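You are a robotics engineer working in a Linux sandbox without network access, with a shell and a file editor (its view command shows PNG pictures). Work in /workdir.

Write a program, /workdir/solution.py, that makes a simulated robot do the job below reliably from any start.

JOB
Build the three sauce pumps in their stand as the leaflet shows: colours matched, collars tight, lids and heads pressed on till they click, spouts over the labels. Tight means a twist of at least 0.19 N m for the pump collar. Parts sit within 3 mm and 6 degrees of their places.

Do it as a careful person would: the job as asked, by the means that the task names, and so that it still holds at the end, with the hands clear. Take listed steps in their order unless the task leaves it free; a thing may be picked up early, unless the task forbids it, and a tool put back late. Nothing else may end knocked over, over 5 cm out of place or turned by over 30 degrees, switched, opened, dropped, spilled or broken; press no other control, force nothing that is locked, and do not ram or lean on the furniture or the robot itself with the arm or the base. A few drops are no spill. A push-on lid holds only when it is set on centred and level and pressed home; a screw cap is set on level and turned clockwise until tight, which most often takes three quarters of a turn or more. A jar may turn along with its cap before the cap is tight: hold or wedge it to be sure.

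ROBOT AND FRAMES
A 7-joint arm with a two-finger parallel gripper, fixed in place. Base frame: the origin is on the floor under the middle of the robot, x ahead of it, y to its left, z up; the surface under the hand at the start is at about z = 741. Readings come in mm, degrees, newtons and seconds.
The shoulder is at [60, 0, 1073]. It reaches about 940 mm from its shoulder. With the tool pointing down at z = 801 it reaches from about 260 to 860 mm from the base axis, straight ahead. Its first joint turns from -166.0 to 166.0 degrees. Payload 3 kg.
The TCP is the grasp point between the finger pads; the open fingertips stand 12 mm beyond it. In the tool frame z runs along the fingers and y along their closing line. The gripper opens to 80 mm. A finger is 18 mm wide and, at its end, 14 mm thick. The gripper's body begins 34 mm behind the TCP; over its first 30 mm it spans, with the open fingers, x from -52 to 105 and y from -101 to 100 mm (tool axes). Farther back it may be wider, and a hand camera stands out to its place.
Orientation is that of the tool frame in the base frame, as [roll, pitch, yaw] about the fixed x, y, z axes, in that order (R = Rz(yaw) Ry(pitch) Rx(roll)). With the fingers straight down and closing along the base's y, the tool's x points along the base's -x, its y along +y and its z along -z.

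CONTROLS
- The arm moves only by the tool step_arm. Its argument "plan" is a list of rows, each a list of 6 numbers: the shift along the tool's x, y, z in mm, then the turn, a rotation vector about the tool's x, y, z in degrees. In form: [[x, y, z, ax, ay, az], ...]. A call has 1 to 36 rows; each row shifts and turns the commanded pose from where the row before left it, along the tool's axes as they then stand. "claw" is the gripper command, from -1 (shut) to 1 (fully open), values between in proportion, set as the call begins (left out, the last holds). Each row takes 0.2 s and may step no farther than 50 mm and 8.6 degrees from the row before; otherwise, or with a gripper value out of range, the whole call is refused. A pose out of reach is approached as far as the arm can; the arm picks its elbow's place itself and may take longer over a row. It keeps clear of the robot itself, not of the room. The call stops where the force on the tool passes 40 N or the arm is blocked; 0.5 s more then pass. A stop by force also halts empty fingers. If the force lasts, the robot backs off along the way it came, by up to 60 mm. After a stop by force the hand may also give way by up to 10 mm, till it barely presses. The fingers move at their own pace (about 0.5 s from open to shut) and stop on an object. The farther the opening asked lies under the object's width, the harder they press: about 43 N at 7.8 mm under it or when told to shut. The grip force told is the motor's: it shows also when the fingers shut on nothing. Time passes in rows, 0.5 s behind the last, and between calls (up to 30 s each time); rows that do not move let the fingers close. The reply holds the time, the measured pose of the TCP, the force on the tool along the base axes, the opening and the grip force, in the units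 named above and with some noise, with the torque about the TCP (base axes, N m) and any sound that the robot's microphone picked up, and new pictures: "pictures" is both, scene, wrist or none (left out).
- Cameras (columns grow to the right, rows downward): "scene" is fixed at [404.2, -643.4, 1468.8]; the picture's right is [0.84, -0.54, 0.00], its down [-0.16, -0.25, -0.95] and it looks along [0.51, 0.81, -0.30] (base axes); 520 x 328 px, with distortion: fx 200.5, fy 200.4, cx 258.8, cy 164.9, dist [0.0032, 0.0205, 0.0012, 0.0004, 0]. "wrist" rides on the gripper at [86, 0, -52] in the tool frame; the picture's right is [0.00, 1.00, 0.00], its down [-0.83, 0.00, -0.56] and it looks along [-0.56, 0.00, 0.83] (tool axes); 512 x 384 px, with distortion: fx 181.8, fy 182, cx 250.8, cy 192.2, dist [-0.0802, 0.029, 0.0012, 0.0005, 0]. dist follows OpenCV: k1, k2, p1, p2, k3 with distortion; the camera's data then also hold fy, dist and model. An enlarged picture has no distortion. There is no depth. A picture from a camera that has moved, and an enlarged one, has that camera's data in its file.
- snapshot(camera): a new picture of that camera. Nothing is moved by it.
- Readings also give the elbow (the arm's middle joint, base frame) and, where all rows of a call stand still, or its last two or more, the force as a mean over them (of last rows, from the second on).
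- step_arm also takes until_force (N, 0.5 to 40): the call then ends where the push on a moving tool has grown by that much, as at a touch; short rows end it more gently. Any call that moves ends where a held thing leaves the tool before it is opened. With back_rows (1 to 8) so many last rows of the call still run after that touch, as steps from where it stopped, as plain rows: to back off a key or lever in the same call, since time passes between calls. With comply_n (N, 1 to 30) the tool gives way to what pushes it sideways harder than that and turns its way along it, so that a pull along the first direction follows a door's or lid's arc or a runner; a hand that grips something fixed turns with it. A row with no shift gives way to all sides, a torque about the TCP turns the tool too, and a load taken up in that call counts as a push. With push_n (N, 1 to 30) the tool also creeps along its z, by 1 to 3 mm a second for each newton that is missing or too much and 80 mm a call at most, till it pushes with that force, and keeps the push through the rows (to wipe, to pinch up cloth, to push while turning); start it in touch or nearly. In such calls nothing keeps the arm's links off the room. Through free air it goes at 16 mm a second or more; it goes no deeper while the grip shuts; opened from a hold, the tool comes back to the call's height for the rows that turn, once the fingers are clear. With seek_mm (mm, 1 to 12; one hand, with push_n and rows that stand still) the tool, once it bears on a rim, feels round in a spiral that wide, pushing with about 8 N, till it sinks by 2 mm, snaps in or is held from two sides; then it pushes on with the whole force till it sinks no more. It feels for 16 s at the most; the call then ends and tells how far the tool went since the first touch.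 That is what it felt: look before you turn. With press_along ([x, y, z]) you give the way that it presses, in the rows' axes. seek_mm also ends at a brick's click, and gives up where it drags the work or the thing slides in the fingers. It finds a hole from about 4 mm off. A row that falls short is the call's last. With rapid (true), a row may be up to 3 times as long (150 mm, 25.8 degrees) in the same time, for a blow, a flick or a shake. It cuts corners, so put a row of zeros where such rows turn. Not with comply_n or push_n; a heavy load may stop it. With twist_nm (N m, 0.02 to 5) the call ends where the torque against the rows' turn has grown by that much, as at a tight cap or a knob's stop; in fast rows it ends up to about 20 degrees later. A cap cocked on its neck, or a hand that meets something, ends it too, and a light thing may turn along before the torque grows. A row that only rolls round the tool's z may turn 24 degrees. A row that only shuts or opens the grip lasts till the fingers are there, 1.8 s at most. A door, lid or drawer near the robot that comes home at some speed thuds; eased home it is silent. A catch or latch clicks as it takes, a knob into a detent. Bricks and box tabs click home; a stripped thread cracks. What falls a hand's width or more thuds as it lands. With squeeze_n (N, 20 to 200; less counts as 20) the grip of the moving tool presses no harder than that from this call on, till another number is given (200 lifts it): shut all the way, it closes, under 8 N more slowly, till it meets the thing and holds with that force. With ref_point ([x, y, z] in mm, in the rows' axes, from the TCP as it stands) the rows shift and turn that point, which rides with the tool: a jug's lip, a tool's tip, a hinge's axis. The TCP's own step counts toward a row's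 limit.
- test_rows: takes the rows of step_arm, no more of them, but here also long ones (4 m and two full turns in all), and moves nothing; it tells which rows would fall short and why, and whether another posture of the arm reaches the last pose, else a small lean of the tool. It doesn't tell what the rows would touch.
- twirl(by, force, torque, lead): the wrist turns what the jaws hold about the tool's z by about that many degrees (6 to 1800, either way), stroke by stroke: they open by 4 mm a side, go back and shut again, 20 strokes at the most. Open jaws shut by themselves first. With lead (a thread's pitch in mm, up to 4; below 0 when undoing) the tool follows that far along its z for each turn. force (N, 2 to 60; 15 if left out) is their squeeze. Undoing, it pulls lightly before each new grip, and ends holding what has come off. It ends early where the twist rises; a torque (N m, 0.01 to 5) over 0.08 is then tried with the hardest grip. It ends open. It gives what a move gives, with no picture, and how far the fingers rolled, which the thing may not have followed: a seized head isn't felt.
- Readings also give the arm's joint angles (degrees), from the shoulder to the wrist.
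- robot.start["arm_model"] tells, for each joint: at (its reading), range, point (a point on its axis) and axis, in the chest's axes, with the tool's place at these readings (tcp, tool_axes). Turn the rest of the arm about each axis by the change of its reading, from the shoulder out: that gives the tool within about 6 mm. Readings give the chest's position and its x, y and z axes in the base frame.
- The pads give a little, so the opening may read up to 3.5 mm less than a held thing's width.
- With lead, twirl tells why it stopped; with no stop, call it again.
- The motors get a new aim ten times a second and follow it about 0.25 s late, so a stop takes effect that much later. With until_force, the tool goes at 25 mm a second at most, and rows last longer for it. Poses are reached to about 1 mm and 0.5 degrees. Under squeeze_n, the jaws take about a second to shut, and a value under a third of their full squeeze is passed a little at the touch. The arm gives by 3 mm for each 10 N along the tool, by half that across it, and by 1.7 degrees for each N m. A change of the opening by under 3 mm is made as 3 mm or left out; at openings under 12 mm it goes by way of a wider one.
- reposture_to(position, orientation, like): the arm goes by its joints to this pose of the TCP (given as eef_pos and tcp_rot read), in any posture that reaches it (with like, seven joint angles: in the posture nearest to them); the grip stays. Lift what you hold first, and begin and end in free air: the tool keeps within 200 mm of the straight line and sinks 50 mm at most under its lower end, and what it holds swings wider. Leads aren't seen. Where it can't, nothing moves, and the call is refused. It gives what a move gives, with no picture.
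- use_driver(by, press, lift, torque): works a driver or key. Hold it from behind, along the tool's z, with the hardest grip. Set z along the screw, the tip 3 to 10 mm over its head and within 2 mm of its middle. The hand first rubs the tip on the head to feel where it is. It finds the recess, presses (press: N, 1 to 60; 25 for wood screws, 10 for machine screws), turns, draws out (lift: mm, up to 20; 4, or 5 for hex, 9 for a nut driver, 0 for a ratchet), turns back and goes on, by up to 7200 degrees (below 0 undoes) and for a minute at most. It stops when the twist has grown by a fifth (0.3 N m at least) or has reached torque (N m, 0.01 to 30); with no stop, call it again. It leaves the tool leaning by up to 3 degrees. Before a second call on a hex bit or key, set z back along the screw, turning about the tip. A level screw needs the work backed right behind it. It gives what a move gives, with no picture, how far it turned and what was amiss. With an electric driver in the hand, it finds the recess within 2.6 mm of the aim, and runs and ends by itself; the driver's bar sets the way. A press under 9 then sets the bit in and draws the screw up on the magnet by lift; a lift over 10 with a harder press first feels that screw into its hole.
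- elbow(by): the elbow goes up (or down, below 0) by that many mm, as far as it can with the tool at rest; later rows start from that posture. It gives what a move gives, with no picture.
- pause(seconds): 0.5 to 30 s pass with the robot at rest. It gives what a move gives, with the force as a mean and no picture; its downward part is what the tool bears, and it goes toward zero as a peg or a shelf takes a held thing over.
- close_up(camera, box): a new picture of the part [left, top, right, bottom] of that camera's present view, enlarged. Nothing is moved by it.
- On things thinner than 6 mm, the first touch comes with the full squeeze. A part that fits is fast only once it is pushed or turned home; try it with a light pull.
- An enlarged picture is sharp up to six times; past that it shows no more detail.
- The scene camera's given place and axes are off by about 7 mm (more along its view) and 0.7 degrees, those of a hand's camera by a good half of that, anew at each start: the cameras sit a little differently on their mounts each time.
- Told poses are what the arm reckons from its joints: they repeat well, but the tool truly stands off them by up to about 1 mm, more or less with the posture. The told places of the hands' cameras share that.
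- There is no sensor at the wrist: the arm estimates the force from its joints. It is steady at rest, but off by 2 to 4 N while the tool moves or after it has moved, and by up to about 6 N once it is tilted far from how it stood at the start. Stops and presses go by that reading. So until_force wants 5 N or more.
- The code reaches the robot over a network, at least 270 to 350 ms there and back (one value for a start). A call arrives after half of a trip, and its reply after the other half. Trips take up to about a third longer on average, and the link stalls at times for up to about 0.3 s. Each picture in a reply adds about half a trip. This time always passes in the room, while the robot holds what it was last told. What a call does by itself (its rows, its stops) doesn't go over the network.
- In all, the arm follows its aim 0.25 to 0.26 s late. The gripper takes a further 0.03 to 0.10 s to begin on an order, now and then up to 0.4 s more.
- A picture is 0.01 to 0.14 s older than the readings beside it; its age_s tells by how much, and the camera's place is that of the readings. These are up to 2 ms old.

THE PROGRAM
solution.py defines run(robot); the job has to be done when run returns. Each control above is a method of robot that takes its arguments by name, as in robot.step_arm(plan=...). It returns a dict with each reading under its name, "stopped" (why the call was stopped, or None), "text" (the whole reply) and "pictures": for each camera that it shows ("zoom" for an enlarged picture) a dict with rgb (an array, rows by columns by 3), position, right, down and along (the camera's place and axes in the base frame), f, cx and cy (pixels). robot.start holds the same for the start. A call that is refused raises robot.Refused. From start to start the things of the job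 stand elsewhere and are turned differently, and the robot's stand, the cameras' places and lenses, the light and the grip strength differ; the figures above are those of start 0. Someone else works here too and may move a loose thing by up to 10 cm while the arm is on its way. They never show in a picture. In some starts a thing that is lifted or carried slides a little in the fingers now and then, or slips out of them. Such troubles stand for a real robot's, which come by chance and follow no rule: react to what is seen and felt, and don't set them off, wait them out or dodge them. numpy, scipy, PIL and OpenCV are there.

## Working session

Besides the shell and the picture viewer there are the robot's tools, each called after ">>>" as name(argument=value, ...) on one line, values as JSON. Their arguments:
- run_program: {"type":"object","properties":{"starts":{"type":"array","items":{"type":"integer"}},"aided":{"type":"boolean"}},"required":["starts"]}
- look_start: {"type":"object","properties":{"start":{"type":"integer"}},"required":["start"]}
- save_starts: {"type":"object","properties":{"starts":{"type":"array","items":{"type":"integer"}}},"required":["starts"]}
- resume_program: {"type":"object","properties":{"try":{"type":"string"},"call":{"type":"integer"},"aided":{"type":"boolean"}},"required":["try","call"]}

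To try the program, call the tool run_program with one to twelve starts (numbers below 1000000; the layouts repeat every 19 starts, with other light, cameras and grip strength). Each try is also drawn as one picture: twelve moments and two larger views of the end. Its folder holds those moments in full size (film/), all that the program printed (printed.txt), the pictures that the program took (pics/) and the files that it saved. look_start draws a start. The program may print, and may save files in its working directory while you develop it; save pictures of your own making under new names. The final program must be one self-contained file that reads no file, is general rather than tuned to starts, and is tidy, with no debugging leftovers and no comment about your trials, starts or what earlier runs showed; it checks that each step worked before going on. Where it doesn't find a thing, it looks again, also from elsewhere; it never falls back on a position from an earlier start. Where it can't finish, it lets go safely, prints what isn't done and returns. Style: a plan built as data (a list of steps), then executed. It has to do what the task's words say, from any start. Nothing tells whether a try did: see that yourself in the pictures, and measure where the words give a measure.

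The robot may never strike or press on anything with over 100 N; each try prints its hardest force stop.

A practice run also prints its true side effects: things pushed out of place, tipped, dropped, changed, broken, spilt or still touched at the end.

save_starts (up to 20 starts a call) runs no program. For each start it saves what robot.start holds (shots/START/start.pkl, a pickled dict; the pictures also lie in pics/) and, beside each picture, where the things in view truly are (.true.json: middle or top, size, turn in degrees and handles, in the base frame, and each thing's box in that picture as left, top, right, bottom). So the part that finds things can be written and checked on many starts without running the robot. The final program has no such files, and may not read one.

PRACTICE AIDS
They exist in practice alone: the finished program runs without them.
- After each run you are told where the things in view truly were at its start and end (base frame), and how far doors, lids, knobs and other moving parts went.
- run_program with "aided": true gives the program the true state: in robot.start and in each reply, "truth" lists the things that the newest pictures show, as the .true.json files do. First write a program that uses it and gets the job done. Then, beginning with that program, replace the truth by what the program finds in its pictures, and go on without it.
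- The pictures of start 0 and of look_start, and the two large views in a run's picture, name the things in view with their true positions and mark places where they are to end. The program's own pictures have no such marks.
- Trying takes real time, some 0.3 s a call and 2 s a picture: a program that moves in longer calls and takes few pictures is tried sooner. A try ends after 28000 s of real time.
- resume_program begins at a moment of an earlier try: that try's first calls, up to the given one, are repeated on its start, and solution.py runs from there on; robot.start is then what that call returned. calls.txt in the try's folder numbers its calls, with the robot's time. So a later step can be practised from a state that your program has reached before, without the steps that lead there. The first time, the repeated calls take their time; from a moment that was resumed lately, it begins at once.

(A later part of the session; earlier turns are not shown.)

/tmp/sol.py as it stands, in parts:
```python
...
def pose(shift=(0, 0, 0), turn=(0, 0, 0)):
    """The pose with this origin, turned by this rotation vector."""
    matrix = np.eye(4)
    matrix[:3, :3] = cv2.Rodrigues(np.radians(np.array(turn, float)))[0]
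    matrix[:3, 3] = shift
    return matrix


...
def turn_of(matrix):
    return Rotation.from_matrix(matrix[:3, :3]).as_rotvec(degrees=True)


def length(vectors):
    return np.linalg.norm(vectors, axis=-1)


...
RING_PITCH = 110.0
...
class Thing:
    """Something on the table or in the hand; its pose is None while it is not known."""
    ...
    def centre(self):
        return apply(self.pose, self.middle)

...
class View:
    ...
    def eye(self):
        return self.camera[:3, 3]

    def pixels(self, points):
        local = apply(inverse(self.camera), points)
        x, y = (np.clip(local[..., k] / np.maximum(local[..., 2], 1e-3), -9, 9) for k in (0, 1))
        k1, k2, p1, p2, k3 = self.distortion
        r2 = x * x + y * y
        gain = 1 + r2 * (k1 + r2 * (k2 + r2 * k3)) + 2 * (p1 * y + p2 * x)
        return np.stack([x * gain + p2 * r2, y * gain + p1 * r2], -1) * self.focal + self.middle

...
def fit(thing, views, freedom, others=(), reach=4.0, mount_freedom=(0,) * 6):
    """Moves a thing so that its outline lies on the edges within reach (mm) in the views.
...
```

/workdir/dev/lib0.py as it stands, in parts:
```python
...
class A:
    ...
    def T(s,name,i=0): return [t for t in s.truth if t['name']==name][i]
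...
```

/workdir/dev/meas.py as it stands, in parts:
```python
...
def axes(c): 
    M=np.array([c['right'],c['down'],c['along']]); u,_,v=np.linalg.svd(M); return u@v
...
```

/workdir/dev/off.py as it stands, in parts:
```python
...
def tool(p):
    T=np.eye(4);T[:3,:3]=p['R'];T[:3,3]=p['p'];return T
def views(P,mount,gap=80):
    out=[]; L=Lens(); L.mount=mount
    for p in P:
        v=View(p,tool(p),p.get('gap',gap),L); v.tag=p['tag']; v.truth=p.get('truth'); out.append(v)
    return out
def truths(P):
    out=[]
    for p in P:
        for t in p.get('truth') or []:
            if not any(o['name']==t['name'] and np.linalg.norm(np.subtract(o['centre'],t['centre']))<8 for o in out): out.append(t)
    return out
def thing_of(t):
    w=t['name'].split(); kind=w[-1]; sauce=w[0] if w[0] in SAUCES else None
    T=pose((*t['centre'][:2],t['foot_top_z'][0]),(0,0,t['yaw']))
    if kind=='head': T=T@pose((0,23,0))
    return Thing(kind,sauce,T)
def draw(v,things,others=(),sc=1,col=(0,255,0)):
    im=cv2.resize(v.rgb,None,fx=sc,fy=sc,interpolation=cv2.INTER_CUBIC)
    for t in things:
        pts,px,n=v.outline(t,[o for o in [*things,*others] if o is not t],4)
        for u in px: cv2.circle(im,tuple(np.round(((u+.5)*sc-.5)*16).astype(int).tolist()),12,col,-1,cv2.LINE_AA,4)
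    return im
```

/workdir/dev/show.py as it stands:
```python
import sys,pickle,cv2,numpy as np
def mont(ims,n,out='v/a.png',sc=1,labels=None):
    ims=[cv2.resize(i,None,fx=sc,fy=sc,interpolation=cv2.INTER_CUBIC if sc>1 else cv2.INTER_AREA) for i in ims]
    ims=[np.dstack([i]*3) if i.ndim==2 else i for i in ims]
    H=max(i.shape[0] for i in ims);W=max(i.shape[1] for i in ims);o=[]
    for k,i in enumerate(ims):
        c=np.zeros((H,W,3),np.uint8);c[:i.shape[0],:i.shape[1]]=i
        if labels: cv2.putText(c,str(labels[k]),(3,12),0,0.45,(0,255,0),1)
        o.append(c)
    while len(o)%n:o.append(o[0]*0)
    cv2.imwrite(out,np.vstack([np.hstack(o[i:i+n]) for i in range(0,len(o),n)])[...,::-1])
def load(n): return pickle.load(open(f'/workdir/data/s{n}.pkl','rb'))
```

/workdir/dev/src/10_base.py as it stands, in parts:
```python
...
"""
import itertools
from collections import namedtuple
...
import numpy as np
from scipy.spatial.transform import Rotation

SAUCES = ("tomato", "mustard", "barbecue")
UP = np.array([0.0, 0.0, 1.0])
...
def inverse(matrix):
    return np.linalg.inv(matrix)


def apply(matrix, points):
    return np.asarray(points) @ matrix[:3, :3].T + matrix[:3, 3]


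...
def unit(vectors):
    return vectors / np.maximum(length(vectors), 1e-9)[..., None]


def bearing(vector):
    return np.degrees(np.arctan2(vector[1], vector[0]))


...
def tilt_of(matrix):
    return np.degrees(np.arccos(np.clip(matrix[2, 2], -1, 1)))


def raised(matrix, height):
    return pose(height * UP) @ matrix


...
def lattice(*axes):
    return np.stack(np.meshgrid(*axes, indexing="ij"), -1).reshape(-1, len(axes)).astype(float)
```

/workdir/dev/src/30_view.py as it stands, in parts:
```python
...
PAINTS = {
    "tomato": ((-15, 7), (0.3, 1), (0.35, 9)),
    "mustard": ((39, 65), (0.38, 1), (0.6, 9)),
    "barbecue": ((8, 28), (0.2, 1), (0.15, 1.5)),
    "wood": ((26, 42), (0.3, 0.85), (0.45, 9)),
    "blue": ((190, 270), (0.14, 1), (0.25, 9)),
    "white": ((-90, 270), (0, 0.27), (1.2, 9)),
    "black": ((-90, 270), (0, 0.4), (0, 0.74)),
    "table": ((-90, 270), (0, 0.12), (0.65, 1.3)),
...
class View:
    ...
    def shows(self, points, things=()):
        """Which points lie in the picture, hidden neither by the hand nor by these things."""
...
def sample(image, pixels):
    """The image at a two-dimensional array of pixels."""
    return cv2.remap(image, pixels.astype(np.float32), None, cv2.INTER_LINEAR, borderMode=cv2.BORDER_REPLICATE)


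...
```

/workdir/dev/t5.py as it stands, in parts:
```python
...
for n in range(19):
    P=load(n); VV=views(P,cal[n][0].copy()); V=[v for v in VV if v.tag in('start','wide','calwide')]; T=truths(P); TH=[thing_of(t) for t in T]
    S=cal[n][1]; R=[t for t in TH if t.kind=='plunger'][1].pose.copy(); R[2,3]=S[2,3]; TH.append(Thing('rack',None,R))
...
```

```bash
cd /workdir && cat > dev/t1.py <<'E'
from off import *
cal={}
for n in range(19):
    P=load(n); T=truths(P); TH=[thing_of(t) for t in T]; V=views(P,np.eye(4)); L=V[0].lens
    W=[v for v in V if v.tag in('wide','calwide')]; R=[v for v in V if str(v.tag).startswith('ring')]; Ti=[v for v in V if v.tag=='tile']; out=f'{n:2d}'
    for Z in (Ti+R[3:9]+R[15:],Ti+R):
        L.mount=np.eye(4); st=thing_of(T[0]); T0=st.pose.copy()
        f0=fit(st,W,(5,5,5,0,0,2),reach=10,mount_freedom=(4,4,8,.5,.5,.5))
        for i in range(2): f=fit(st,Z,(2,2,2,0,0,1),reach=2,mount_freedom=(2,2,3,.5,.5,.5))
        e=[]
        for v in V:
            k=str(v.tag).split()[-1]
            if k in('jar','lid','barrel','collar'):
                th=min([thing_of(tt) for tt in T if tt['name']==v.tag],key=lambda t:length(v.pixels(t.centre())-[256,192])); P0=th.pose.copy(); th.pose[2,3]+=(st.pose-T0)[2,3]
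                g=fit(th,[v],(3,3,0,0,0,0),reach=5); e.append((th.pose-P0)[:2,3])
        out+=f' | {f.support:.2f} {L.mount[:3,3].round(1)} {turn_of(L.mount)} {(st.pose-T0)[:3,3].round(1)} e{np.median(length(e)):.1f}/{length(e).max():.1f}'
    print(out)
    cal[n]=(L.mount,st.pose)
pickle.dump(cal,open('data/cal.pkl','wb'))
E
python3 dev/t1.py
```

```text
 0 | 0.97 [-3.2  3.1 -2.1] [-0.19 -0.44 -0.01] [-0.5  0.4 -1. ] e0.5/0.9 | 0.97 [-3.1  3.5 -2.1] [-0.12 -0.45 -0.01] [-0.5  0.4 -0.9] e0.4/0.9
 1 | 0.96 [ 1.2  2.8 -0.3] [ 0.03  0.16 -0.03] [-0.2  0.4 -0.2] e0.7/2.0 | 0.95 [ 1.   2.6 -0.4] [0.01 0.17 0.04] [-0.1  0.5 -0.2] e0.7/2.1
 2 | 0.97 [ 4.5  0.2 -8.1] [0.28 0.32 0.23] [ 0.7  0.1 -0.4] e0.7/1.7 | 0.97 [ 4.6  0.3 -8. ] [0.32 0.3  0.26] [ 0.8  0.  -0.5] e0.7/1.5
 3 | 0.98 [-3.  -0.3  7.7] [ 0.27  0.23 -0.04] [ 0.9 -0.2 -0.6] e0.9/2.0 | 0.97 [-3.  -0.   7.7] [ 0.31  0.25 -0.06] [ 0.8 -0.2 -0.4] e0.9/1.9
 4 | 0.97 [ 2.2  1.5 -3.3] [ 0.23  0.08 -0.19] [ 0.1 -0.1 -0.2] e0.5/0.8 | 0.97 [ 2.1  1.4 -3.4] [ 0.19  0.08 -0.19] [ 0.1 -0.1 -0.1] e0.6/0.9
 5 | 0.95 [-0.4 -1.4  0.3] [ 0.16  0.09 -0.12] [1.2 0.6 0.2] e0.9/1.7 | 0.94 [-0.4 -1.4  0.2] [ 0.14  0.1  -0.15] [1.1 0.6 0.3] e0.9/1.8
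 6 | 0.98 [ 1.9  4.  -7.2] [ 0.17 -0.67 -0.26] [-0.3  0.   0.5] e0.8/1.3 | 0.97 [ 2.   3.7 -7.2] [ 0.13 -0.68 -0.28] [-0.3  0.1  0.3] e0.9/1.5
 7 | 0.93 [ 2.7 -2.6  3.6] [-0.18  0.57  0.44] [-0.8  0.5 -1. ] e0.7/1.8 | 0.92 [ 2.5 -2.2  3.5] [-0.11  0.58  0.44] [-0.9  0.5 -0.9] e0.6/1.7
 8 | 0.96 [ 0.1  1.6 -2.1] [ 0.   -0.23  0.12] [ 0.4 -0.4 -0.6] e0.5/0.9 | 0.97 [ 0.1  1.6 -2. ] [ 0.02 -0.24  0.13] [ 0.4 -0.3 -0.7] e0.5/0.9
 9 | 0.98 [ 0.7  2.  -2.7] [ 0.41 -0.45  0.05] [0.3 0.3 0.2] e0.9/1.4 | 0.98 [ 0.8  2.2 -2.8] [ 0.42 -0.46  0.04] [0.3 0.3 0.4] e0.9/1.5
10 | 0.97 [-0.2 -0.9  0.9] [ 0.06  0.05 -0.32] [-0.3  1.  -0.1] e0.8/2.2 | 0.96 [-0.1 -0.8  0.9] [ 0.07  0.04 -0.31] [-0.3  0.9 -0.1] e0.8/2.2
11 | 0.96 [1.5 1.3 6. ] [-0.37  0.34 -0.15] [-0.7  0.3  0.4] e1.0/1.5 | 0.93 [1.4 1.5 6.2] [-0.29  0.33 -0.13] [-0.8  0.3  0.3] e1.0/1.5
12 | 0.97 [-1.6  1.1  5.3] [-0.25  0.21  0.39] [ 0.4  0.  -0.8] e0.4/1.0 | 0.97 [-1.5  1.4  5.3] [-0.22  0.21  0.37] [ 0.4  0.  -0.7] e0.4/0.9
13 | 0.95 [-1.6 -2.1  5.3] [-0.17  0.13 -0.02] [-0.  -0.6 -0.2] e0.4/1.2 | 0.95 [-1.5 -1.6  5.3] [-0.06  0.1   0.04] [ 0.  -0.6 -0.1] e0.3/1.0
14 | 0.89 [-0.5  0.9 10.2] [-0.25  0.11  0.19] [-0.3  0.4  0.1] e0.8/1.8 | 0.84 [-0.5  1.1 10.5] [-0.18  0.13  0.15] [-0.3  0.5 -0.1] e0.8/1.7
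15 | 0.92 [-0.2 -4.  -8.1] [-0.13  0.19  0.35] [-1.2 -0.2  0. ] e1.0/1.3 | 0.75 [ 0.2 -3.4 -8. ] [0.04 0.18 0.31] [-1.4 -0.2  0.1] e1.4/1.8
16 | 0.96 [ 5.8 -3.4  1. ] [-0.13 -0.   -0.41] [ 0.7  0.4 -0.1] e0.9/1.6 | 0.94 [ 5.9 -3.5  0.9] [-0.17  0.   -0.45] [ 0.7  0.4 -0.1] e1.1/1.9
17 | 0.92 [3.7 0.5 4. ] [ 0.09  0.   -0.35] [ 1.1  0.1 -0.7] e1.0/1.8 | 0.89 [3.8 0.7 3.8] [ 0.09 -0.03 -0.32] [ 1.3 -0.  -0.5] e1.2/2.0
18 | 0.91 [1.6 2.6 2.9] [-0.13  0.49 -0.04] [ 0.3  1.4 -1.2] e1.3/1.9 | 0.91 [1.7 3.1 2.7] [-0.03  0.48 -0.02] [ 0.3  1.3 -0.9] e1.3/1.5
```

```bash
cd /workdir && python3 - <<'E'
p='dev/src/30_view.py'; s=open(p).read()
s=s.replace('''"black": ((-90, 270), (0, 0.4), (0, 0.74)),''','''"black": ((-90, 270), (0, 0.4), (0, 0.85)),''')
open(p,'w').write(s)
E
cat > dev/src/40_search.py <<'E'
# ---------------------------------------------------------------- searching

# The level circles (radius, height) by which an upright thing is spotted.
RIMS = {
    "stand": [(43, 46), (39, 46)], "jar": [(38, 95), (35, 95)], "lid": [(41.4, 8), (12.5, 24)],
    "barrel": [(16, 112), (8.8, 112)], "collar": [(21, 24), (7.3, 25)], "head": [(15, 19)],
}
GRID = 2.0
SURE = 0.45


def roundness(views, grid, rims):
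    """How well the pictures show these level circles round each point of a grid."""
    total, weight = 0.0, 0.1
    for radius, height in rims:
        cells = int(radius / GRID) + 3
        y, x = GRID * np.mgrid[-cells:cells + 1, -cells:cells + 1]
        ring = np.exp(-0.5 * (np.hypot(x, y) - radius) ** 2)
        ring = ring / ring.sum() * np.exp(2j * np.arctan2(y, x))
        points = grid + height * UP
        for view in views:
            steep = unit(view.eye - points[::6, ::6])[..., 2]
            trust = cv2.resize(view.shows(points[::6, ::6]) * (steep > 0.5) * steep ** 2, grid.shape[1::-1])
            flat = sample(view.smooth, view.pixels(points))
            gx, gy = cv2.Sobel(flat, -1, 1, 0), cv2.Sobel(flat, -1, 0, 1)
            xx, xy, yy = ((one * other) @ np.ones(3, np.float32) for one, other in ((gx, gx), (gx, gy), (gy, gy)))
            norm = xx + yy + 50 ** 2
            total = total + trust * (cv2.filter2D((xx - yy) / norm, -1, ring.real)
                                     + cv2.filter2D(2 * xy / norm, -1, ring.imag))
            weight = weight + trust
    return total / weight


def likeness(thing, views, turn, places, budget=64, core=np.inf):
    """How well the colours suit the thing, turned so, at each of these places: its paints on its
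    faces and not just beside them. Only faces within core of the vertical through its place count."""
    points, normals = apply(turn, thing.points), thing.normals @ turn[:3, :3].T
    usable = np.isin(thing.paints, list(PAINTS)) & (normals[:, 2] > -0.3) & (length(points[:, :2]) < core)
    usable &= ((thing.points - thing.middle * UP) * thing.normals).sum(1) > -4
    chosen = np.random.default_rng(0).permutation(np.flatnonzero(usable))[:budget]
    points, normals, paints = points[chosen], normals[chosen], thing.paints[chosen]
    total, weight = np.zeros(len(places)), np.full(len(places), 0.1)
    for view in views if len(chosen) else ():
        centres = places + points.mean(0)
        sight = unit(view.eye - centres)
        seen = view.shows(centres) & (sight[:, 2] > 0.5)
        facing, spots = sight[seen] @ normals.T, places[seen, None] + points
        front, rim = np.clip(facing - 0.1, 0, 1), np.abs(facing) < 0.4
        inside = (front * view.painted(spots, paints)).sum(1) / (front.sum(1) + 1e-6)
        beside = (rim * view.painted(spots + 6 * normals, paints)).sum(1) / (rim.sum(1) + 1e-6)
        trust = sight[seen, 2] ** 2 * np.minimum(1, 10 * front.mean(1))
        total[seen] += trust * (inside - 0.7 * beside)
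        weight[seen] += trust
    return total / weight


def peaks(places, scores, apart, count):
    """The indices of the best places that lie at least so far apart."""
    left, best = np.flatnonzero(scores > 0.1), []
    while len(left) and len(best) < count:
        best.append(left[np.argmax(scores[left])])
        left = left[length((places[left] - places[best[-1]])[:, :2]) >= apart]
    return best


def best_turns(thing, views, rest, places):
    """For each place, the turn about the vertical that suits the colours best, and how well."""
    angles = np.arange(0, 360, min(10, 300 / thing.radius))
    table = np.array([likeness(thing, views, pose(turn=angle * UP) @ rest, places) for angle in angles])
    return angles[table.argmax(0)], table.max(0)


def guesses_by_rim(thing, views, places, round_scores, count):
    """Likely poses of an upright thing, from the roundness at these places and from its colours."""
    order = np.argsort(-round_scores)[:6000]
    order = order[peaks(places[order], round_scores[order], 8, 150)]
    places = places[order]
    core = RIMS[thing.kind][0][0] + 1
    scores = round_scores[order] * (0.4 + likeness(thing, views, np.eye(4), places, core=core))
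    places = places[peaks(places, scores, 12, count)]
    angles = best_turns(thing, views, np.eye(4), places)[0] if len(thing.solids) > 1 else 0 * places[:, 0]
    return [pose(place, angle * UP) for place, angle in zip(places, angles)]


def guesses_by_paint(thing, views, places, rest, core, count):
    """Likely poses of a thing that rests in this way, from its colours alone."""
    for budget, keep in ((8, 3000), (48, 400)):
        places = places[np.argsort(-likeness(thing, views, rest, places, budget, core))[:keep]]
    angles, scores = best_turns(thing, views, rest, places)
    return [pose(places[index], angles[index] * UP) @ rest for index in peaks(places, scores, 12, count)]


def coloured(thing, views, others):
    """The share of a thing's visible faces that show its paints; bare steel may show any."""
    points, normals = apply(thing.pose, thing.points), thing.normals @ thing.pose[:3, :3].T
    hits = []
    for view in views:
        seen = (thing.paints != "plain") & ((unit(view.eye - points) * normals).sum(1) > 0.2)
        seen[seen] = view.shows(points[seen], [thing, *others])
        painted = seen & (thing.paints != "steel")
        hits += [*view.painted(points[painted], thing.paints[painted]), *seen[seen & ~painted]]
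    return np.mean(hits) if hits else 0.0


def match(thing, views, freedom, others, reach=6.0):
    """Fits a thing to the nearest views and tells, from 0 to 1, how well it suits them."""
    centre = thing.centre()
    ends = apply(thing.pose, thing.middle * [[1, 1, 0], [1, 1, 1], [1, 1, 2]])
    near = sorted((view for view in views if view.shows(ends).any()), key=lambda view: length(view.eye - centre))[:3]
    result = fit(thing, near, freedom, others, reach)
    return result.support * min(1, result.count / 25) * coloured(thing, near, others)


def free_on_table(thing):
    """How far a thing that rests on the table may be off, along and about the base axes."""
    spins = len(thing.solids) > 1 or isinstance(thing.solids[0], Block) or 30 < tilt_of(thing.pose) < 170
    leans = 2.0 * (thing.kind in ("plunger", "barrel"))
    return 5, 5, 0, leans, leans, 8 * spins


class Scene:
    """What is known of the table and the things on it."""

    def __init__(self):
        self.stand, self.leaflet = Thing("stand"), Thing("leaflet")
        self.racks = [Thing("rack"), Thing("rack")]
        self.parts = [Thing(kind, sauce if kind in ("jar", "lid", "head") else None)
                      for kind in ("jar", "lid", "barrel", "plunger", "collar", "head") for sauce in SAUCES]
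        self.table = None
        self.top = None

    def others(self, *left_out):
        things = [self.stand, self.leaflet, *self.racks, *self.parts]
        return [thing for thing in things if thing.pose is not None and thing not in left_out]

    def grid(self, centre, half_sizes, step=GRID):
        """Points on the table round a centre, in rows along the stand."""
        x, y = np.meshgrid(*(np.arange(-half, half + step, step) for half in half_sizes))
        yaw = 0 if self.stand.pose is None else bearing(self.stand.pose[:, 0])
        return apply(pose((*centre[:2], self.table), yaw * UP), np.dstack([x, y, 0 * x]))

    def on_table(self, points, margin=0.0):
        sides = unit(np.roll(self.top, -1, 0) - self.top)[:, ::-1] * [-1, 1]
        return (points[..., :2] @ sides.T - (self.top * sides).sum(1)).min(-1) > margin

    def find_stand(self, view):
        """Looks for the stand's middle ring in one view, at any height near the table's usual one."""
        self.table, self.stand.pose, found = TABLE_ABOUT, None, []
        grid = self.grid(view.tool[:3, 3], (380, 380))
        for rise in np.arange(-24, 25, 8):
            scores = roundness([view], grid + rise * UP, RIMS["stand"]).ravel()
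            for guess in guesses_by_rim(self.stand, [view], (grid + rise * UP).reshape(-1, 3), scores, 2):
                self.stand.pose = guess
                quality = match(self.stand, [view], (8, 8, 8, 0, 0, 3), ())
                rings = apply(self.stand.pose, lattice([-RING_PITCH, 0, RING_PITCH], [0], [47]))
                found.append((quality * view.shows(rings).mean(), self.stand.pose))
        quality, best = max(found, key=lambda entry: entry[0], default=(0, None))
        self.stand.pose = best if quality > SURE else None
        return quality > SURE

    def find_table_top(self, views):
        """Takes the table top as the hull of the grey patch on which the stand is."""
        grid = self.grid(self.stand.centre(), (800, 600), 8)
        grey = sum(view.shows(grid) * (view.painted(grid[..., None, :], ["table"])[..., 0] - 0.6) for view in views)
        grey = cv2.morphologyEx(np.uint8(grey > 0), cv2.MORPH_OPEN, np.ones((3, 3)))
        _, labels, stats, _ = cv2.connectedComponentsWithStats(grey)
        beside = np.unique(labels[(length(grid - self.stand.centre()) < 270) & (grey > 0)])
        patch = np.isin(labels, beside[stats[beside, cv2.CC_STAT_AREA] > 40])
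        self.top = cv2.convexHull(np.float32(grid[patch if patch.any() else labels == 0][:, :2]))[:, 0]

    def find_leaflet(self, views):
        """Looks near the stand for the white board's foot and sides."""
        board = self.leaflet.solids[0]
        foot, sides = np.linspace(-200, 200, 16), np.linspace(10, 120, 5)
        inner = apply(board.at, np.vstack([lattice(foot, [7], [0]), lattice([-203, 203], sides, [0])]))
        outer = np.vstack([lattice(foot, [-8], [0]), apply(board.at, lattice([-221, 221], sides, [0]))])
        places = self.grid(self.stand.centre(), (300, 400), 8).reshape(-1, 3)
        places = places[length(places[:, :2]) > length(self.stand.centre()[:2])]
        edge = sum(view.painted(places[:, None] + lattice([-12, 12], [-12, 12], [0]), ["white"]).std(1)
                   * view.shows(places) for view in views)
        places, found = places[np.argsort(-edge)[:600]], []
        for angle in bearing(self.stand.centre()) - 90 + np.arange(-60, 61, 2):
            inside, outside = (places[:, None] + apply(pose(turn=angle * UP), points) for points in (inner, outer))
            scores = sum(view.shows(places) * (1.0 * view.painted(inside, ["white"])
                                               - view.painted(outside, ["white"])).mean(1) for view in views)
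            found.append((scores.max(), pose(places[scores.argmax()], angle * UP)))
        self.leaflet.pose = max(found, key=lambda entry: entry[0])[1]
        if fit(self.leaflet, views, (8, 8, 0, 0, 0, 2), reach=10).support < 0.4:
            self.leaflet.pose = None

    def guesses(self, thing, views, grid, rims, count):
        """Poses worth trying for a thing that stands upright somewhere on the grid."""
        if thing.kind in RIMS:
            inside = self.on_table(grid)
            guesses = guesses_by_rim(thing, views, grid[inside], rims[inside], count)
        else:
            places = grid[::2, ::2][self.on_table(grid[::2, ::2])]
            guesses = guesses_by_paint(thing, views, places, np.eye(4), 28, count)
        guesses = [guess for guess in guesses if self.vacant(thing, guess)]
        if thing.kind in ("plunger", "barrel"):
            holes = [rack.pose @ pose((x, 0, 5.5)) for rack in self.racks if rack.pose is not None for x in (-60, 0, 60)]
            guesses += [hole for hole in holes if length(grid - hole[:3, 3]).min() < 10]
        return guesses

    def vacant(self, thing, at):
        """Whether no other thing is known to be where this one would be."""
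        middle = apply(at, thing.middle * UP)
        others = self.others(thing, *(self.racks if at[2, 3] > self.table + 3 else ()))
        points = self.cloud(others, middle, 150)
        points = points[points[:, 2] < self.table + 60]
        return not (length((points - middle)[:, :2]) < 10).any()

    @staticmethod
    def cloud(things, centre, radius):
        """The surface points of these things within a radius."""
        points = [apply(thing.pose, thing.points) for thing in things
                  if length(thing.centre() - centre) < radius + thing.radius]
        points = np.concatenate(points + [np.zeros((0, 3))])
        return points[length(points - centre) < radius]

    def rate(self, thing, views, guesses):
        """Fits the thing from each guess; returns (quality, pose), best first."""
        trial, others, rated = copy.copy(thing), self.others(thing), []
        for trial.pose in guesses:
            rated.append((match(trial, views, free_on_table(trial), others), trial.pose))
        return sorted(rated, key=lambda entry: -entry[0])

    def find(self, things, views, grid):
        """Looks on the grid for these things, standing upright; returns those that it found."""
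        found, rims, rated = [], {}, {}
        for thing in things:
            if thing.kind in RIMS and thing.kind not in rims:
                rims[thing.kind] = roundness(views, grid, RIMS[thing.kind])
            if str(thing) not in rated or thing.kind == "rack":
                count = 4 + 2 * sum(str(other) == str(thing) for other in things)
                rated[str(thing)] = self.rate(thing, views, self.guesses(thing, views, grid, rims.get(thing.kind), count))
            quality, best = next((entry for entry in rated[str(thing)] if self.vacant(thing, entry[1])), (0, None))
            thing.quality = quality  #DBG
            thing.rated = rated[str(thing)]  #DBG
            if quality > SURE:
                thing.pose = best
                found.append(thing)
        return found


E
sed -i 's/^import itertools/import copy\nimport itertools/; s/^UP = np.array.*/&\nTABLE_ABOUT = 741.0/' dev/src/10_base.py
cat > dev/t7.py <<'E'
from off import *
import time
cal=pickle.load(open('data/cal.pkl','rb'))
for n in map(int,sys.argv[1:]):
    P=load(n); T=truths(P); P=[p for p in P if p['tag'] in('start','wide')]; V=views(P,np.eye(4)); TH=[thing_of(t) for t in T]
    sc=Scene(); t0=time.time(); ok=sc.find_stand(V[0]); out=f'{n} {ok} '+(f'{(sc.stand.pose-TH[0].pose)[:3,3].round()}' if ok else f'd={length((V[0].tool-TH[0].pose)[:2,3]):.0f}')+' %.0fs'%(time.time()-t0)
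    V[0].lens.mount,sc.stand.pose=cal[n]; sc.table=sc.stand.pose[2,3]
    sc.find_table_top(V); sc.find_leaflet(V); out+=f' area {cv2.contourArea(sc.top)/1e6:.2f} leaf {None if sc.leaflet.pose is None else (inverse(sc.stand.pose)@sc.leaflet.pose)[:2,3].round()}'+' %.0fs'%(time.time()-t0)
    sc.find(sc.racks+sc.parts,V,sc.grid(sc.stand.centre(),(700,380))); last=None
    for th in sc.racks+sc.parts:
        if th.kind!=last: out+=('\n  ' if th.kind=='jar' else '')+f' {th.kind}:'; last=th.kind
        out+=' %.2f'%th.quality
        if th.pose is None: out+='MISS'; continue
        p=th.pose
        nx=[q for q,pp in th.rated if sc.vacant(Thing(th.kind,th.sauce),pp)]
        if nx and nx[0]>.35 and (th.sauce or th is [t for t in sc.racks+sc.parts if t.kind==th.kind][-1]): out+='(%.2f)'%nx[0]
    for t in TH[1:]:
        d=min([length((t.centre()-p.centre()))+(abs(turn_of(inverse(p.pose)@t.pose)[2])/2 if t.kind=='head' else 0) for p in sc.parts if str(p)==str(t) and p.pose is not None]+[999])
        if d>3.5: out+=f' !{t}:{d:.0f}'
    print(out,'%.0fs'%(time.time()-t0),flush=True)
    pickle.dump((sc.table,sc.top,[(t.kind,t.sauce,t.pose) for t in [sc.stand,sc.leaflet,*sc.racks,*sc.parts]]),open(f'data/scene{n}.pkl','wb'))
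E
cat > dev/par.sh <<'E'
export OMP_NUM_THREADS=1 OPENBLAS_NUM_THREADS=1
(python3 $1 0 1 2 3 4 5 6 7 8 > /tmp/o1 2>&1 & python3 $1 9 10 11 12 13 14 15 16 17 18 > /tmp/o2 2>&1; wait; cat /tmp/o1 /tmp/o2)
E
sh dev/par.sh dev/t7.py
```

```text
0 True [-4.  7. -7.] 2s area 1.08 leaf [ -7. 123.] 3s rack: 0.92 0.86
   jar: 0.69 0.66 0.62 lid: 0.77(0.77) 0.69(0.69) 0.82(0.82) barrel: 0.92 0.87 0.72 plunger: 0.84 0.83 0.83 collar: 0.97 0.97 0.92 head: 0.67 0.93 0.73 14s
1 False d=279 2s area 1.09 leaf [-131.  119.] 3s rack: 0.87 0.54
   jar: 0.71 0.66 0.63 lid: 0.67(0.67) 0.72(0.72) 0.85(0.85) barrel: 0.95 0.88 0.78 plunger: 0.82 0.77 0.72 collar: 0.97 0.96 0.84 head: 0.83 0.74 0.62 14s
2 False d=392 2s area 1.00 leaf [-105.  102.] 3s rack: 0.87 0.83
   jar: 0.70 0.74 0.82 lid: 0.79(0.79) 0.74(0.74) 0.80(0.80) barrel: 0.94 0.86 0.55 plunger: 0.84 0.81 0.73(0.42) collar: 1.00 0.99 0.96 head: 0.79 0.80 0.80 !barrel:94 14s
3 True [4. 4. 1.] 2s area 1.17 leaf [  15. -188.] 3s rack: 0.87 0.86
   jar: 0.58 0.62 0.71 lid: 0.79(0.79) 0.72(0.72) 0.84(0.84) barrel: 0.70 0.68 0.60(0.44) plunger: 0.88 0.87 0.84(0.40) collar: 0.98 0.97 0.96 head: 0.81 0.83 0.77 14s
4 True [ 3. -2. -3.] 2s area 1.12 leaf [ 18. 218.] 3s rack: 0.87 0.67
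   jar: 0.64 0.62 0.67 lid: 0.76(0.76) 0.72(0.72) 0.85(0.85) barrel: 0.81 0.74 0.74(0.54) plunger: 0.64 0.41MISS 0.41MISS collar: 0.99 0.98 0.94 head: 0.69 0.74 0.79 !plunger:123 !plunger:63 15s
5 False d=478 2s area 1.13 leaf [-51. 198.] 3s rack: 0.87 0.86
   jar: 0.65 0.59 0.71 lid: 0.82(0.82) 0.72(0.72) 0.90(0.90) barrel: 0.95 0.88 0.83 plunger: 0.94 0.89 0.80(0.40) collar: 0.98 0.93 0.81 head: 0.85 0.83 0.83 15s
6 True [ 0.  1. -6.] 2s area 1.09 leaf [-70. 219.] 3s rack: 0.85 0.83
   jar: 0.69 0.70 0.74 lid: 0.77(0.77) 0.72(0.72) 0.90(0.90) barrel: 0.96 0.86 0.77 plunger: 0.87 0.84 0.80(0.37) collar: 0.98 0.94 0.87 head: 0.85 0.79 0.88 15s
7 True [-1. -6.  1.] 2s area 1.07 leaf [-100.  203.] 3s rack: 0.88 0.62
   jar: 0.60 0.74 0.68 lid: 0.79(0.79) 0.69(0.69) 0.73(0.73) barrel: 0.83 0.67 0.14MISS plunger: 0.44MISS 0.44MISS 0.44MISS collar: 0.98 0.97 0.95 head: 0.71 0.79 0.59 !plunger:999 !plunger:999 !barrel:123 !plunger:999 14s
8 True [-2. -4.  1.] 2s area 1.02 leaf [ 12. 218.] 3s rack: 0.95 0.59
   jar: 0.63 0.52 0.58 lid: 0.75(0.75) 0.72(0.72) 0.74(0.74) barrel: 0.85 0.81 0.14MISS plunger: 0.42MISS 0.42MISS 0.42MISS collar: 0.98 0.97 0.93 head: 0.83 0.69 0.65 !plunger:999 !plunger:999 !barrel:147 !plunger:999 14s
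9 False d=484 2s area 1.09 leaf [-44. 200.] 3s rack: 0.91 0.76
   jar: 0.68 0.61 0.56 lid: 0.77(0.77) 0.72(0.72) 0.86(0.86) barrel: 0.92 0.84 0.75 plunger: 0.86 0.83 0.82(0.39) collar: 0.96 0.92 0.77 head: 0.88 0.76 0.77 13s
10 True [ 0. -0. -1.] 2s area 1.09 leaf [ 95. 147.] 3s rack: 0.85 0.82
   jar: 0.66 0.59 0.70 lid: 0.76(0.76) 0.71(0.71) 0.84(0.84) barrel: 0.82 0.81 0.81(0.47) plunger: 0.81 0.80 0.79(0.38) collar: 1.00 0.97 0.97 head: 0.82 0.88 0.80 14s
11 True [-7. -4.  1.] 2s area 1.09 leaf [ -3. 216.] 3s rack: 0.95 0.89
   jar: 0.68 0.63 0.71 lid: 0.79(0.79) 0.69(0.69) 0.82(0.82) barrel: 0.95 0.90 0.86 plunger: 0.90 0.81 0.77 collar: 0.98 0.96 0.76 head: 0.77 0.82(0.38) 0.88 14s
12 True [-0.  1. -4.] 2s area 1.08 leaf [  7. 229.] 3s rack: 0.97 0.91
   jar: 0.73 0.71 0.75 lid: 0.70(0.70) 0.66(0.66) 0.86(0.86) barrel: 0.95 0.88 0.76 plunger: 0.77 0.77 0.72 collar: 0.98 0.84 0.72 head: 0.75 0.85 0.75 14s
13 False d=478 2s area 1.13 leaf [  44. -148.] 3s rack: 0.80 0.74
   jar: 0.70 0.64 0.72 lid: 0.70(0.70) 0.71(0.71) 0.83(0.83) barrel: 0.88 0.86 0.84 plunger: 0.85 0.84 0.82(0.44) collar: 0.98 0.93 0.90 head: 0.84 0.83 0.83 15s
14 True [-8.  0.  4.] 2s area 0.97 leaf [ -8. 232.] 3s rack: 0.87 0.27MISS
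   jar: 0.73 0.67 0.78 lid: 0.75(0.75) 0.74(0.74) 0.84(0.84) barrel: 0.95 0.89 0.85 plunger: 0.86 0.78 0.76 collar: 0.98 0.97 0.70 head: 0.76 0.88 0.73 14s
15 False d=419 2s area 1.15 leaf [-18. 196.] 3s rack: 0.94 0.64
   jar: 0.70 0.51 0.52 lid: 0.76(0.76) 0.71(0.71) 0.82(0.82) barrel: 0.82 0.81 0.79(0.36) plunger: 0.54 0.47 0.43MISS collar: 0.95 0.95 0.90 head: 0.90 0.85 0.80 !plunger:13 !plunger:14 !plunger:73 15s
16 False d=441 2s area 1.06 leaf [-85. 205.] 3s rack: 0.97 0.00MISS
   jar: 0.73 0.75 0.68 lid: 0.79(0.79) 0.73(0.73) 0.82(0.82) barrel: 0.90 0.89 0.85 plunger: 0.60 0.57 0.46(0.36) collar: 1.00 1.00 0.94 head: 0.82 0.82 0.80 !plunger:6 !plunger:6 !plunger:6 15s
17 False d=466 2s area 1.10 leaf [ -4. 216.] 3s rack: 0.92 0.88
   jar: 0.63 0.64 0.61 lid: 0.77(0.77) 0.68(0.68) 0.76(0.76) barrel: 0.85 0.80 0.79 plunger: 0.83 0.81 0.77 collar: 0.93 0.91 0.82 head: 0.73 0.85 0.80 14s
18 True [-3. -4. -4.] 2s area 1.13 leaf [-112.  224.] 3s rack: 0.96 0.66
   jar: 0.61 0.60 0.55 lid: 0.75(0.75) 0.73(0.73) 0.75(0.75) barrel: 0.87 0.76 0.74 plunger: 0.38MISS 0.38MISS 0.38MISS collar: 0.98 0.96 0.88 head: 0.85 0.75 0.52 !plunger:999 !plunger:999 !plunger:999 14s
```

```bash
cd /workdir && python3 - <<'E'
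p='dev/src/40_search.py'; s=open(p).read()
a=s.index('    def guesses(self'); b=s.index('    @staticmethod\n    def cloud')
s=s[:a]+'''    def guesses(self, thing, views, grid, rims, count):
        """Poses worth trying for a thing that stands upright somewhere on the grid."""
        free = self.on_table(grid) & self.vacant(thing, grid)
        if thing.kind in RIMS:
            guesses = guesses_by_rim(thing, views, grid[free], rims[free], count)
        else:
            guesses = guesses_by_paint(thing, views, grid[::2, ::2][free[::2, ::2]], np.eye(4), 28, count)
        if thing.kind in ("plunger", "barrel"):
            guesses += [hole for hole in self.holes() if length(grid - hole[:3, 3]).min() < 10]
        return guesses

    def holes(self):
        return [rack.pose @ pose((x, 0, 5.5)) for rack in self.racks if rack.pose is not None for x in (-60, 0, 60)]

    def vacant(self, thing, places):
        """Which of the places have no other thing on them; a place in a rack's hole is a little raised."""
        sunk = places[..., 2].min() > self.table + 3
        points = self.cloud(self.others(thing, *(self.racks if sunk else ())), self.stand.centre(), 2000)
        tree = cKDTree(points[points[:, 2] < self.table + 60, :2])
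        return tree.query(places[..., :2], distance_upper_bound=15)[0] > 15

'''+s[b:]
s=s.replace("if self.vacant(thing, entry[1])), (0, None))","if self.vacant(thing, entry[1][:3, 3])),\n                                 (0, None))")
open(p,'w').write(s)
p='dev/src/10_base.py'; s=open(p).read()
s=s.replace("from scipy.spatial.transform","from scipy.spatial import cKDTree\nfrom scipy.spatial.transform")
open(p,'w').write(s)
p='dev/t7.py'; s=open(p).read()
s=s.replace("in('start','wide')","in('start','wide','calwide')").replace("th.sauce),pp)","th.sauce),pp[:3,3])")
s=s.replace("ok=sc.find_stand(V[0]); out=f'{n} {ok} '+(f'{(sc.stand.pose-TH[0].pose)[:3,3].round()}' if ok else f'd={length((V[0].tool-TH[0].pose)[:2,3]):.0f}')+' %.0fs'%(time.time()-t0)","out=f'{n}'")
s=s.replace("""; out+=f' area {cv2.contourArea(sc.top)/1e6:.2f} leaf {None if sc.leaflet.pose is None else (inverse(sc.stand.pose)@sc.leaflet.pose)[:2,3].round()}'+' %.0fs'%(time.time()-t0)""","").replace("('\\n  ' if th.kind=='jar' else '')+f' {th.kind}:'","f' {th.kind[0]}'").replace("' %.2f'%th.quality","' %d'%(100*th.quality)")
open(p,'w').write(s)
E
sh dev/par.sh dev/t7.py
```

```text
0 r 92 85 j 65 67 60 l 76 67 83 b 87 74 71 p 85 84 83(0.39) c 96 95 86 h 74 79 81 20s
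1 r 86 82 j 75 62 61 l 66 67 87 b 79 76 72(0.48) p 80 76 71(0.35) c 99 95 87 h 83 82 77 21s
2 r 87 64 j 70 73 72 l 83 77 83 b 94 86 46(0.43) p 82 42MISS 42MISS c 96 94 91 h 83 81 70 !barrel:94 !plunger:59 !plunger:60 18s
3 r 87 75 j 54(0.37) 51(0.39) 50(0.37) l 79 70 82 b 68 68 62(0.61) p 86 86 84(0.40) c 97 96 94 h 82 82 73 !barrel:68 19s
4 r 86 71 j 60 62 64 l 76 73 84 b 72 69 66(0.44) p 80 76 73 c 96 96 92 h 79 73 82 19s
5 r 85 83 j 53 48 71 l 83 72 87 b 94 86 75 p 89 80 79(0.40) c 95 94 94 h 66 83 82 20s
6 r 84 81 j 59 62 72 l 76 69 89 b 93 83 76(0.41) p 84 81 80 c 96 96 93 h 76 80 74 21s
7 r 88 83 j 60 73 62 l 78 61 75 b 80 71 11MISS p 81 77 70 c 99 84 73 h 64 70 73 !barrel:123 19s
8 r 94 85 j 59 48 46 l 79 65 78 b 78 74 35MISS p 77 77 63(0.42) c 97 96 89 h 76 77 72 !barrel:146 21s
9 r 83 80 j 64 50 51 l 82 68 84 b 91 74 72 p 89 83 81 c 100 95 93 h 84 83 76 22s
10 r 85 81 j 62 53 70 l 74 68 84 b 82 81 76(0.70) p 81 79 79(0.37) c 99 94 94 h 83 86 83 21s
11 r 85 70 j 59 63 65 l 83 64 79 b 89 85 66 p 88 83 72 c 95 94 87 h 80 79 77 20s
12 r 97 84 j 72 67 65 l 77 62 85 b 95 80 74 p 77 77 61 c 95 86 80 h 77 88 71(0.38) 21s
13 r 83 53 j 69 55 61 l 66 69 83 b 86 77 68 p 43MISS 43MISS 43MISS c 99 81 75 h 83 80 75 !plunger:999 !plunger:999 !plunger:999 19s
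14 r 87 79 j 72 66 67 l 75 70 83 b 94 86 85 p 83 76 69(0.37) c 94 93 64 h 65 81 78 20s
15 r 85 81 j 61 43MISS 49 l 79 67 82 b 79 75 68 p 91 86 78(0.41) c 95 90 89 h 83 79 86 !mustard jar:999 20s
16 r 96 85 j 66 74 70 l 83 69 78 b 92 90 88 p 82 81 81 c 96 95 84 h 92 73 74 21s
17 r 82 83 j 56 64 48(0.39) l 76 67 75 b 80 78 60 p 74 74 72 c 88 83 72 h 75 84 76 22s
18 r 95 85 j 54 52 62 l 70 60 73 b 83 75 74 p 80 76 76 c 98 97 88 h 83 75 58 21s
```

```bash
cd /workdir && cat >> dev/off.py <<'E'
def scene(n):
    sc=Scene(); sc.table,sc.top,L=pickle.load(open(f'/workdir/data/scene{n}.pkl','rb'))
    for t,(k,s,p) in zip([sc.stand,sc.leaflet,*sc.racks,*sc.parts],L): t.pose=p
    return sc
E
cat > dev/t10.py <<'E'
from off import *
cal=pickle.load(open('data/cal.pkl','rb')); ims=[];lab=[]
for n in (2,3,7,8,13,15):
    P=load(n); T=truths(P); P=[p for p in P if p['tag'] in('start','wide','calwide')]; V=views(P,cal[n][0]); TH=[thing_of(t) for t in T]; sc=scene(n)
    for t in TH[1:]:
        d=min([length((t.centre()-p.centre())) for p in sc.parts if str(p)==str(t) and p.pose is not None]+[999])
        if d>4:
            near=sorted((v for v in V if v.shows(t.centre()[None]).any()),key=lambda v:length(v.eye-t.centre()))
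            print(n,t,t.centre(),[(round(fit(t,[v],(0,)*6,sc.others()).support,2),round(coloured(t,[v],sc.others()),2)) for v in near[:4]])
            if n not in lab:
                for v in near[:2]: ims.append(draw(v,sc.others())); lab.append(n)
mont(ims,4,sc=.9,labels=lab)
E
python3 dev/t10.py | sed 's/np.float64//g'
```

```text
2 barrel [ 96.  421.  794.5] [(np.float32(0.95), (0.98)), (np.float32(0.89), (0.92)), (np.float32(0.92), (0.87)), (np.float32(0.84), (0.8))]
2 plunger [441.  194.  790.5] [(np.float32(0.91), (0.94)), (np.float32(0.95), (0.97)), (np.float32(0.85), (0.92)), (np.float32(0.87), (0.88))]
2 plunger [518.  103.  790.5] [(np.float32(0.84), (0.93)), (np.float32(0.93), (0.92)), (np.float32(0.87), (0.73)), (np.float32(0.72), (0.89))]
3 barrel [423.  545.  801.5] [(np.float32(0.85), (0.8)), (np.float32(0.83), (0.73)), (np.float32(0.71), (0.52))]
7 barrel [267.  361.  795.5] [(np.float32(0.9), (0.77)), (np.float32(0.93), (0.84)), (np.float32(0.94), (0.67)), (np.float32(0.71), (0.62))]
8 barrel [267.  800.  805.5] [(np.float32(0.97), (0.98)), (np.float32(0.87), (0.71)), (np.float32(0.85), (0.83)), (np.float32(0.8), (0.94))]
13 plunger [482.  219.  785.5] [(np.float32(0.79), (0.96)), (np.float32(0.81), (0.96)), (np.float32(0.64), (0.94))]
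13 plunger [521.  173.  785.5] [(np.float32(0.89), (0.97)), (np.float32(0.77), (0.95)), (np.float32(0.62), (0.94))]
13 plunger [560.  128.  785.5] [(np.float32(0.64), (0.95)), (np.float32(0.65), (0.94)), (np.float32(0.4), (0.94)), (np.float32(0.81), (0.86))]
15 mustard jar [270.   699.   787.22] [(np.float32(0.91), (0.53)), (np.float32(0.76), (0.57)), (np.float32(0.52), (0.42)), (np.float32(0.55), (0.61))]
```

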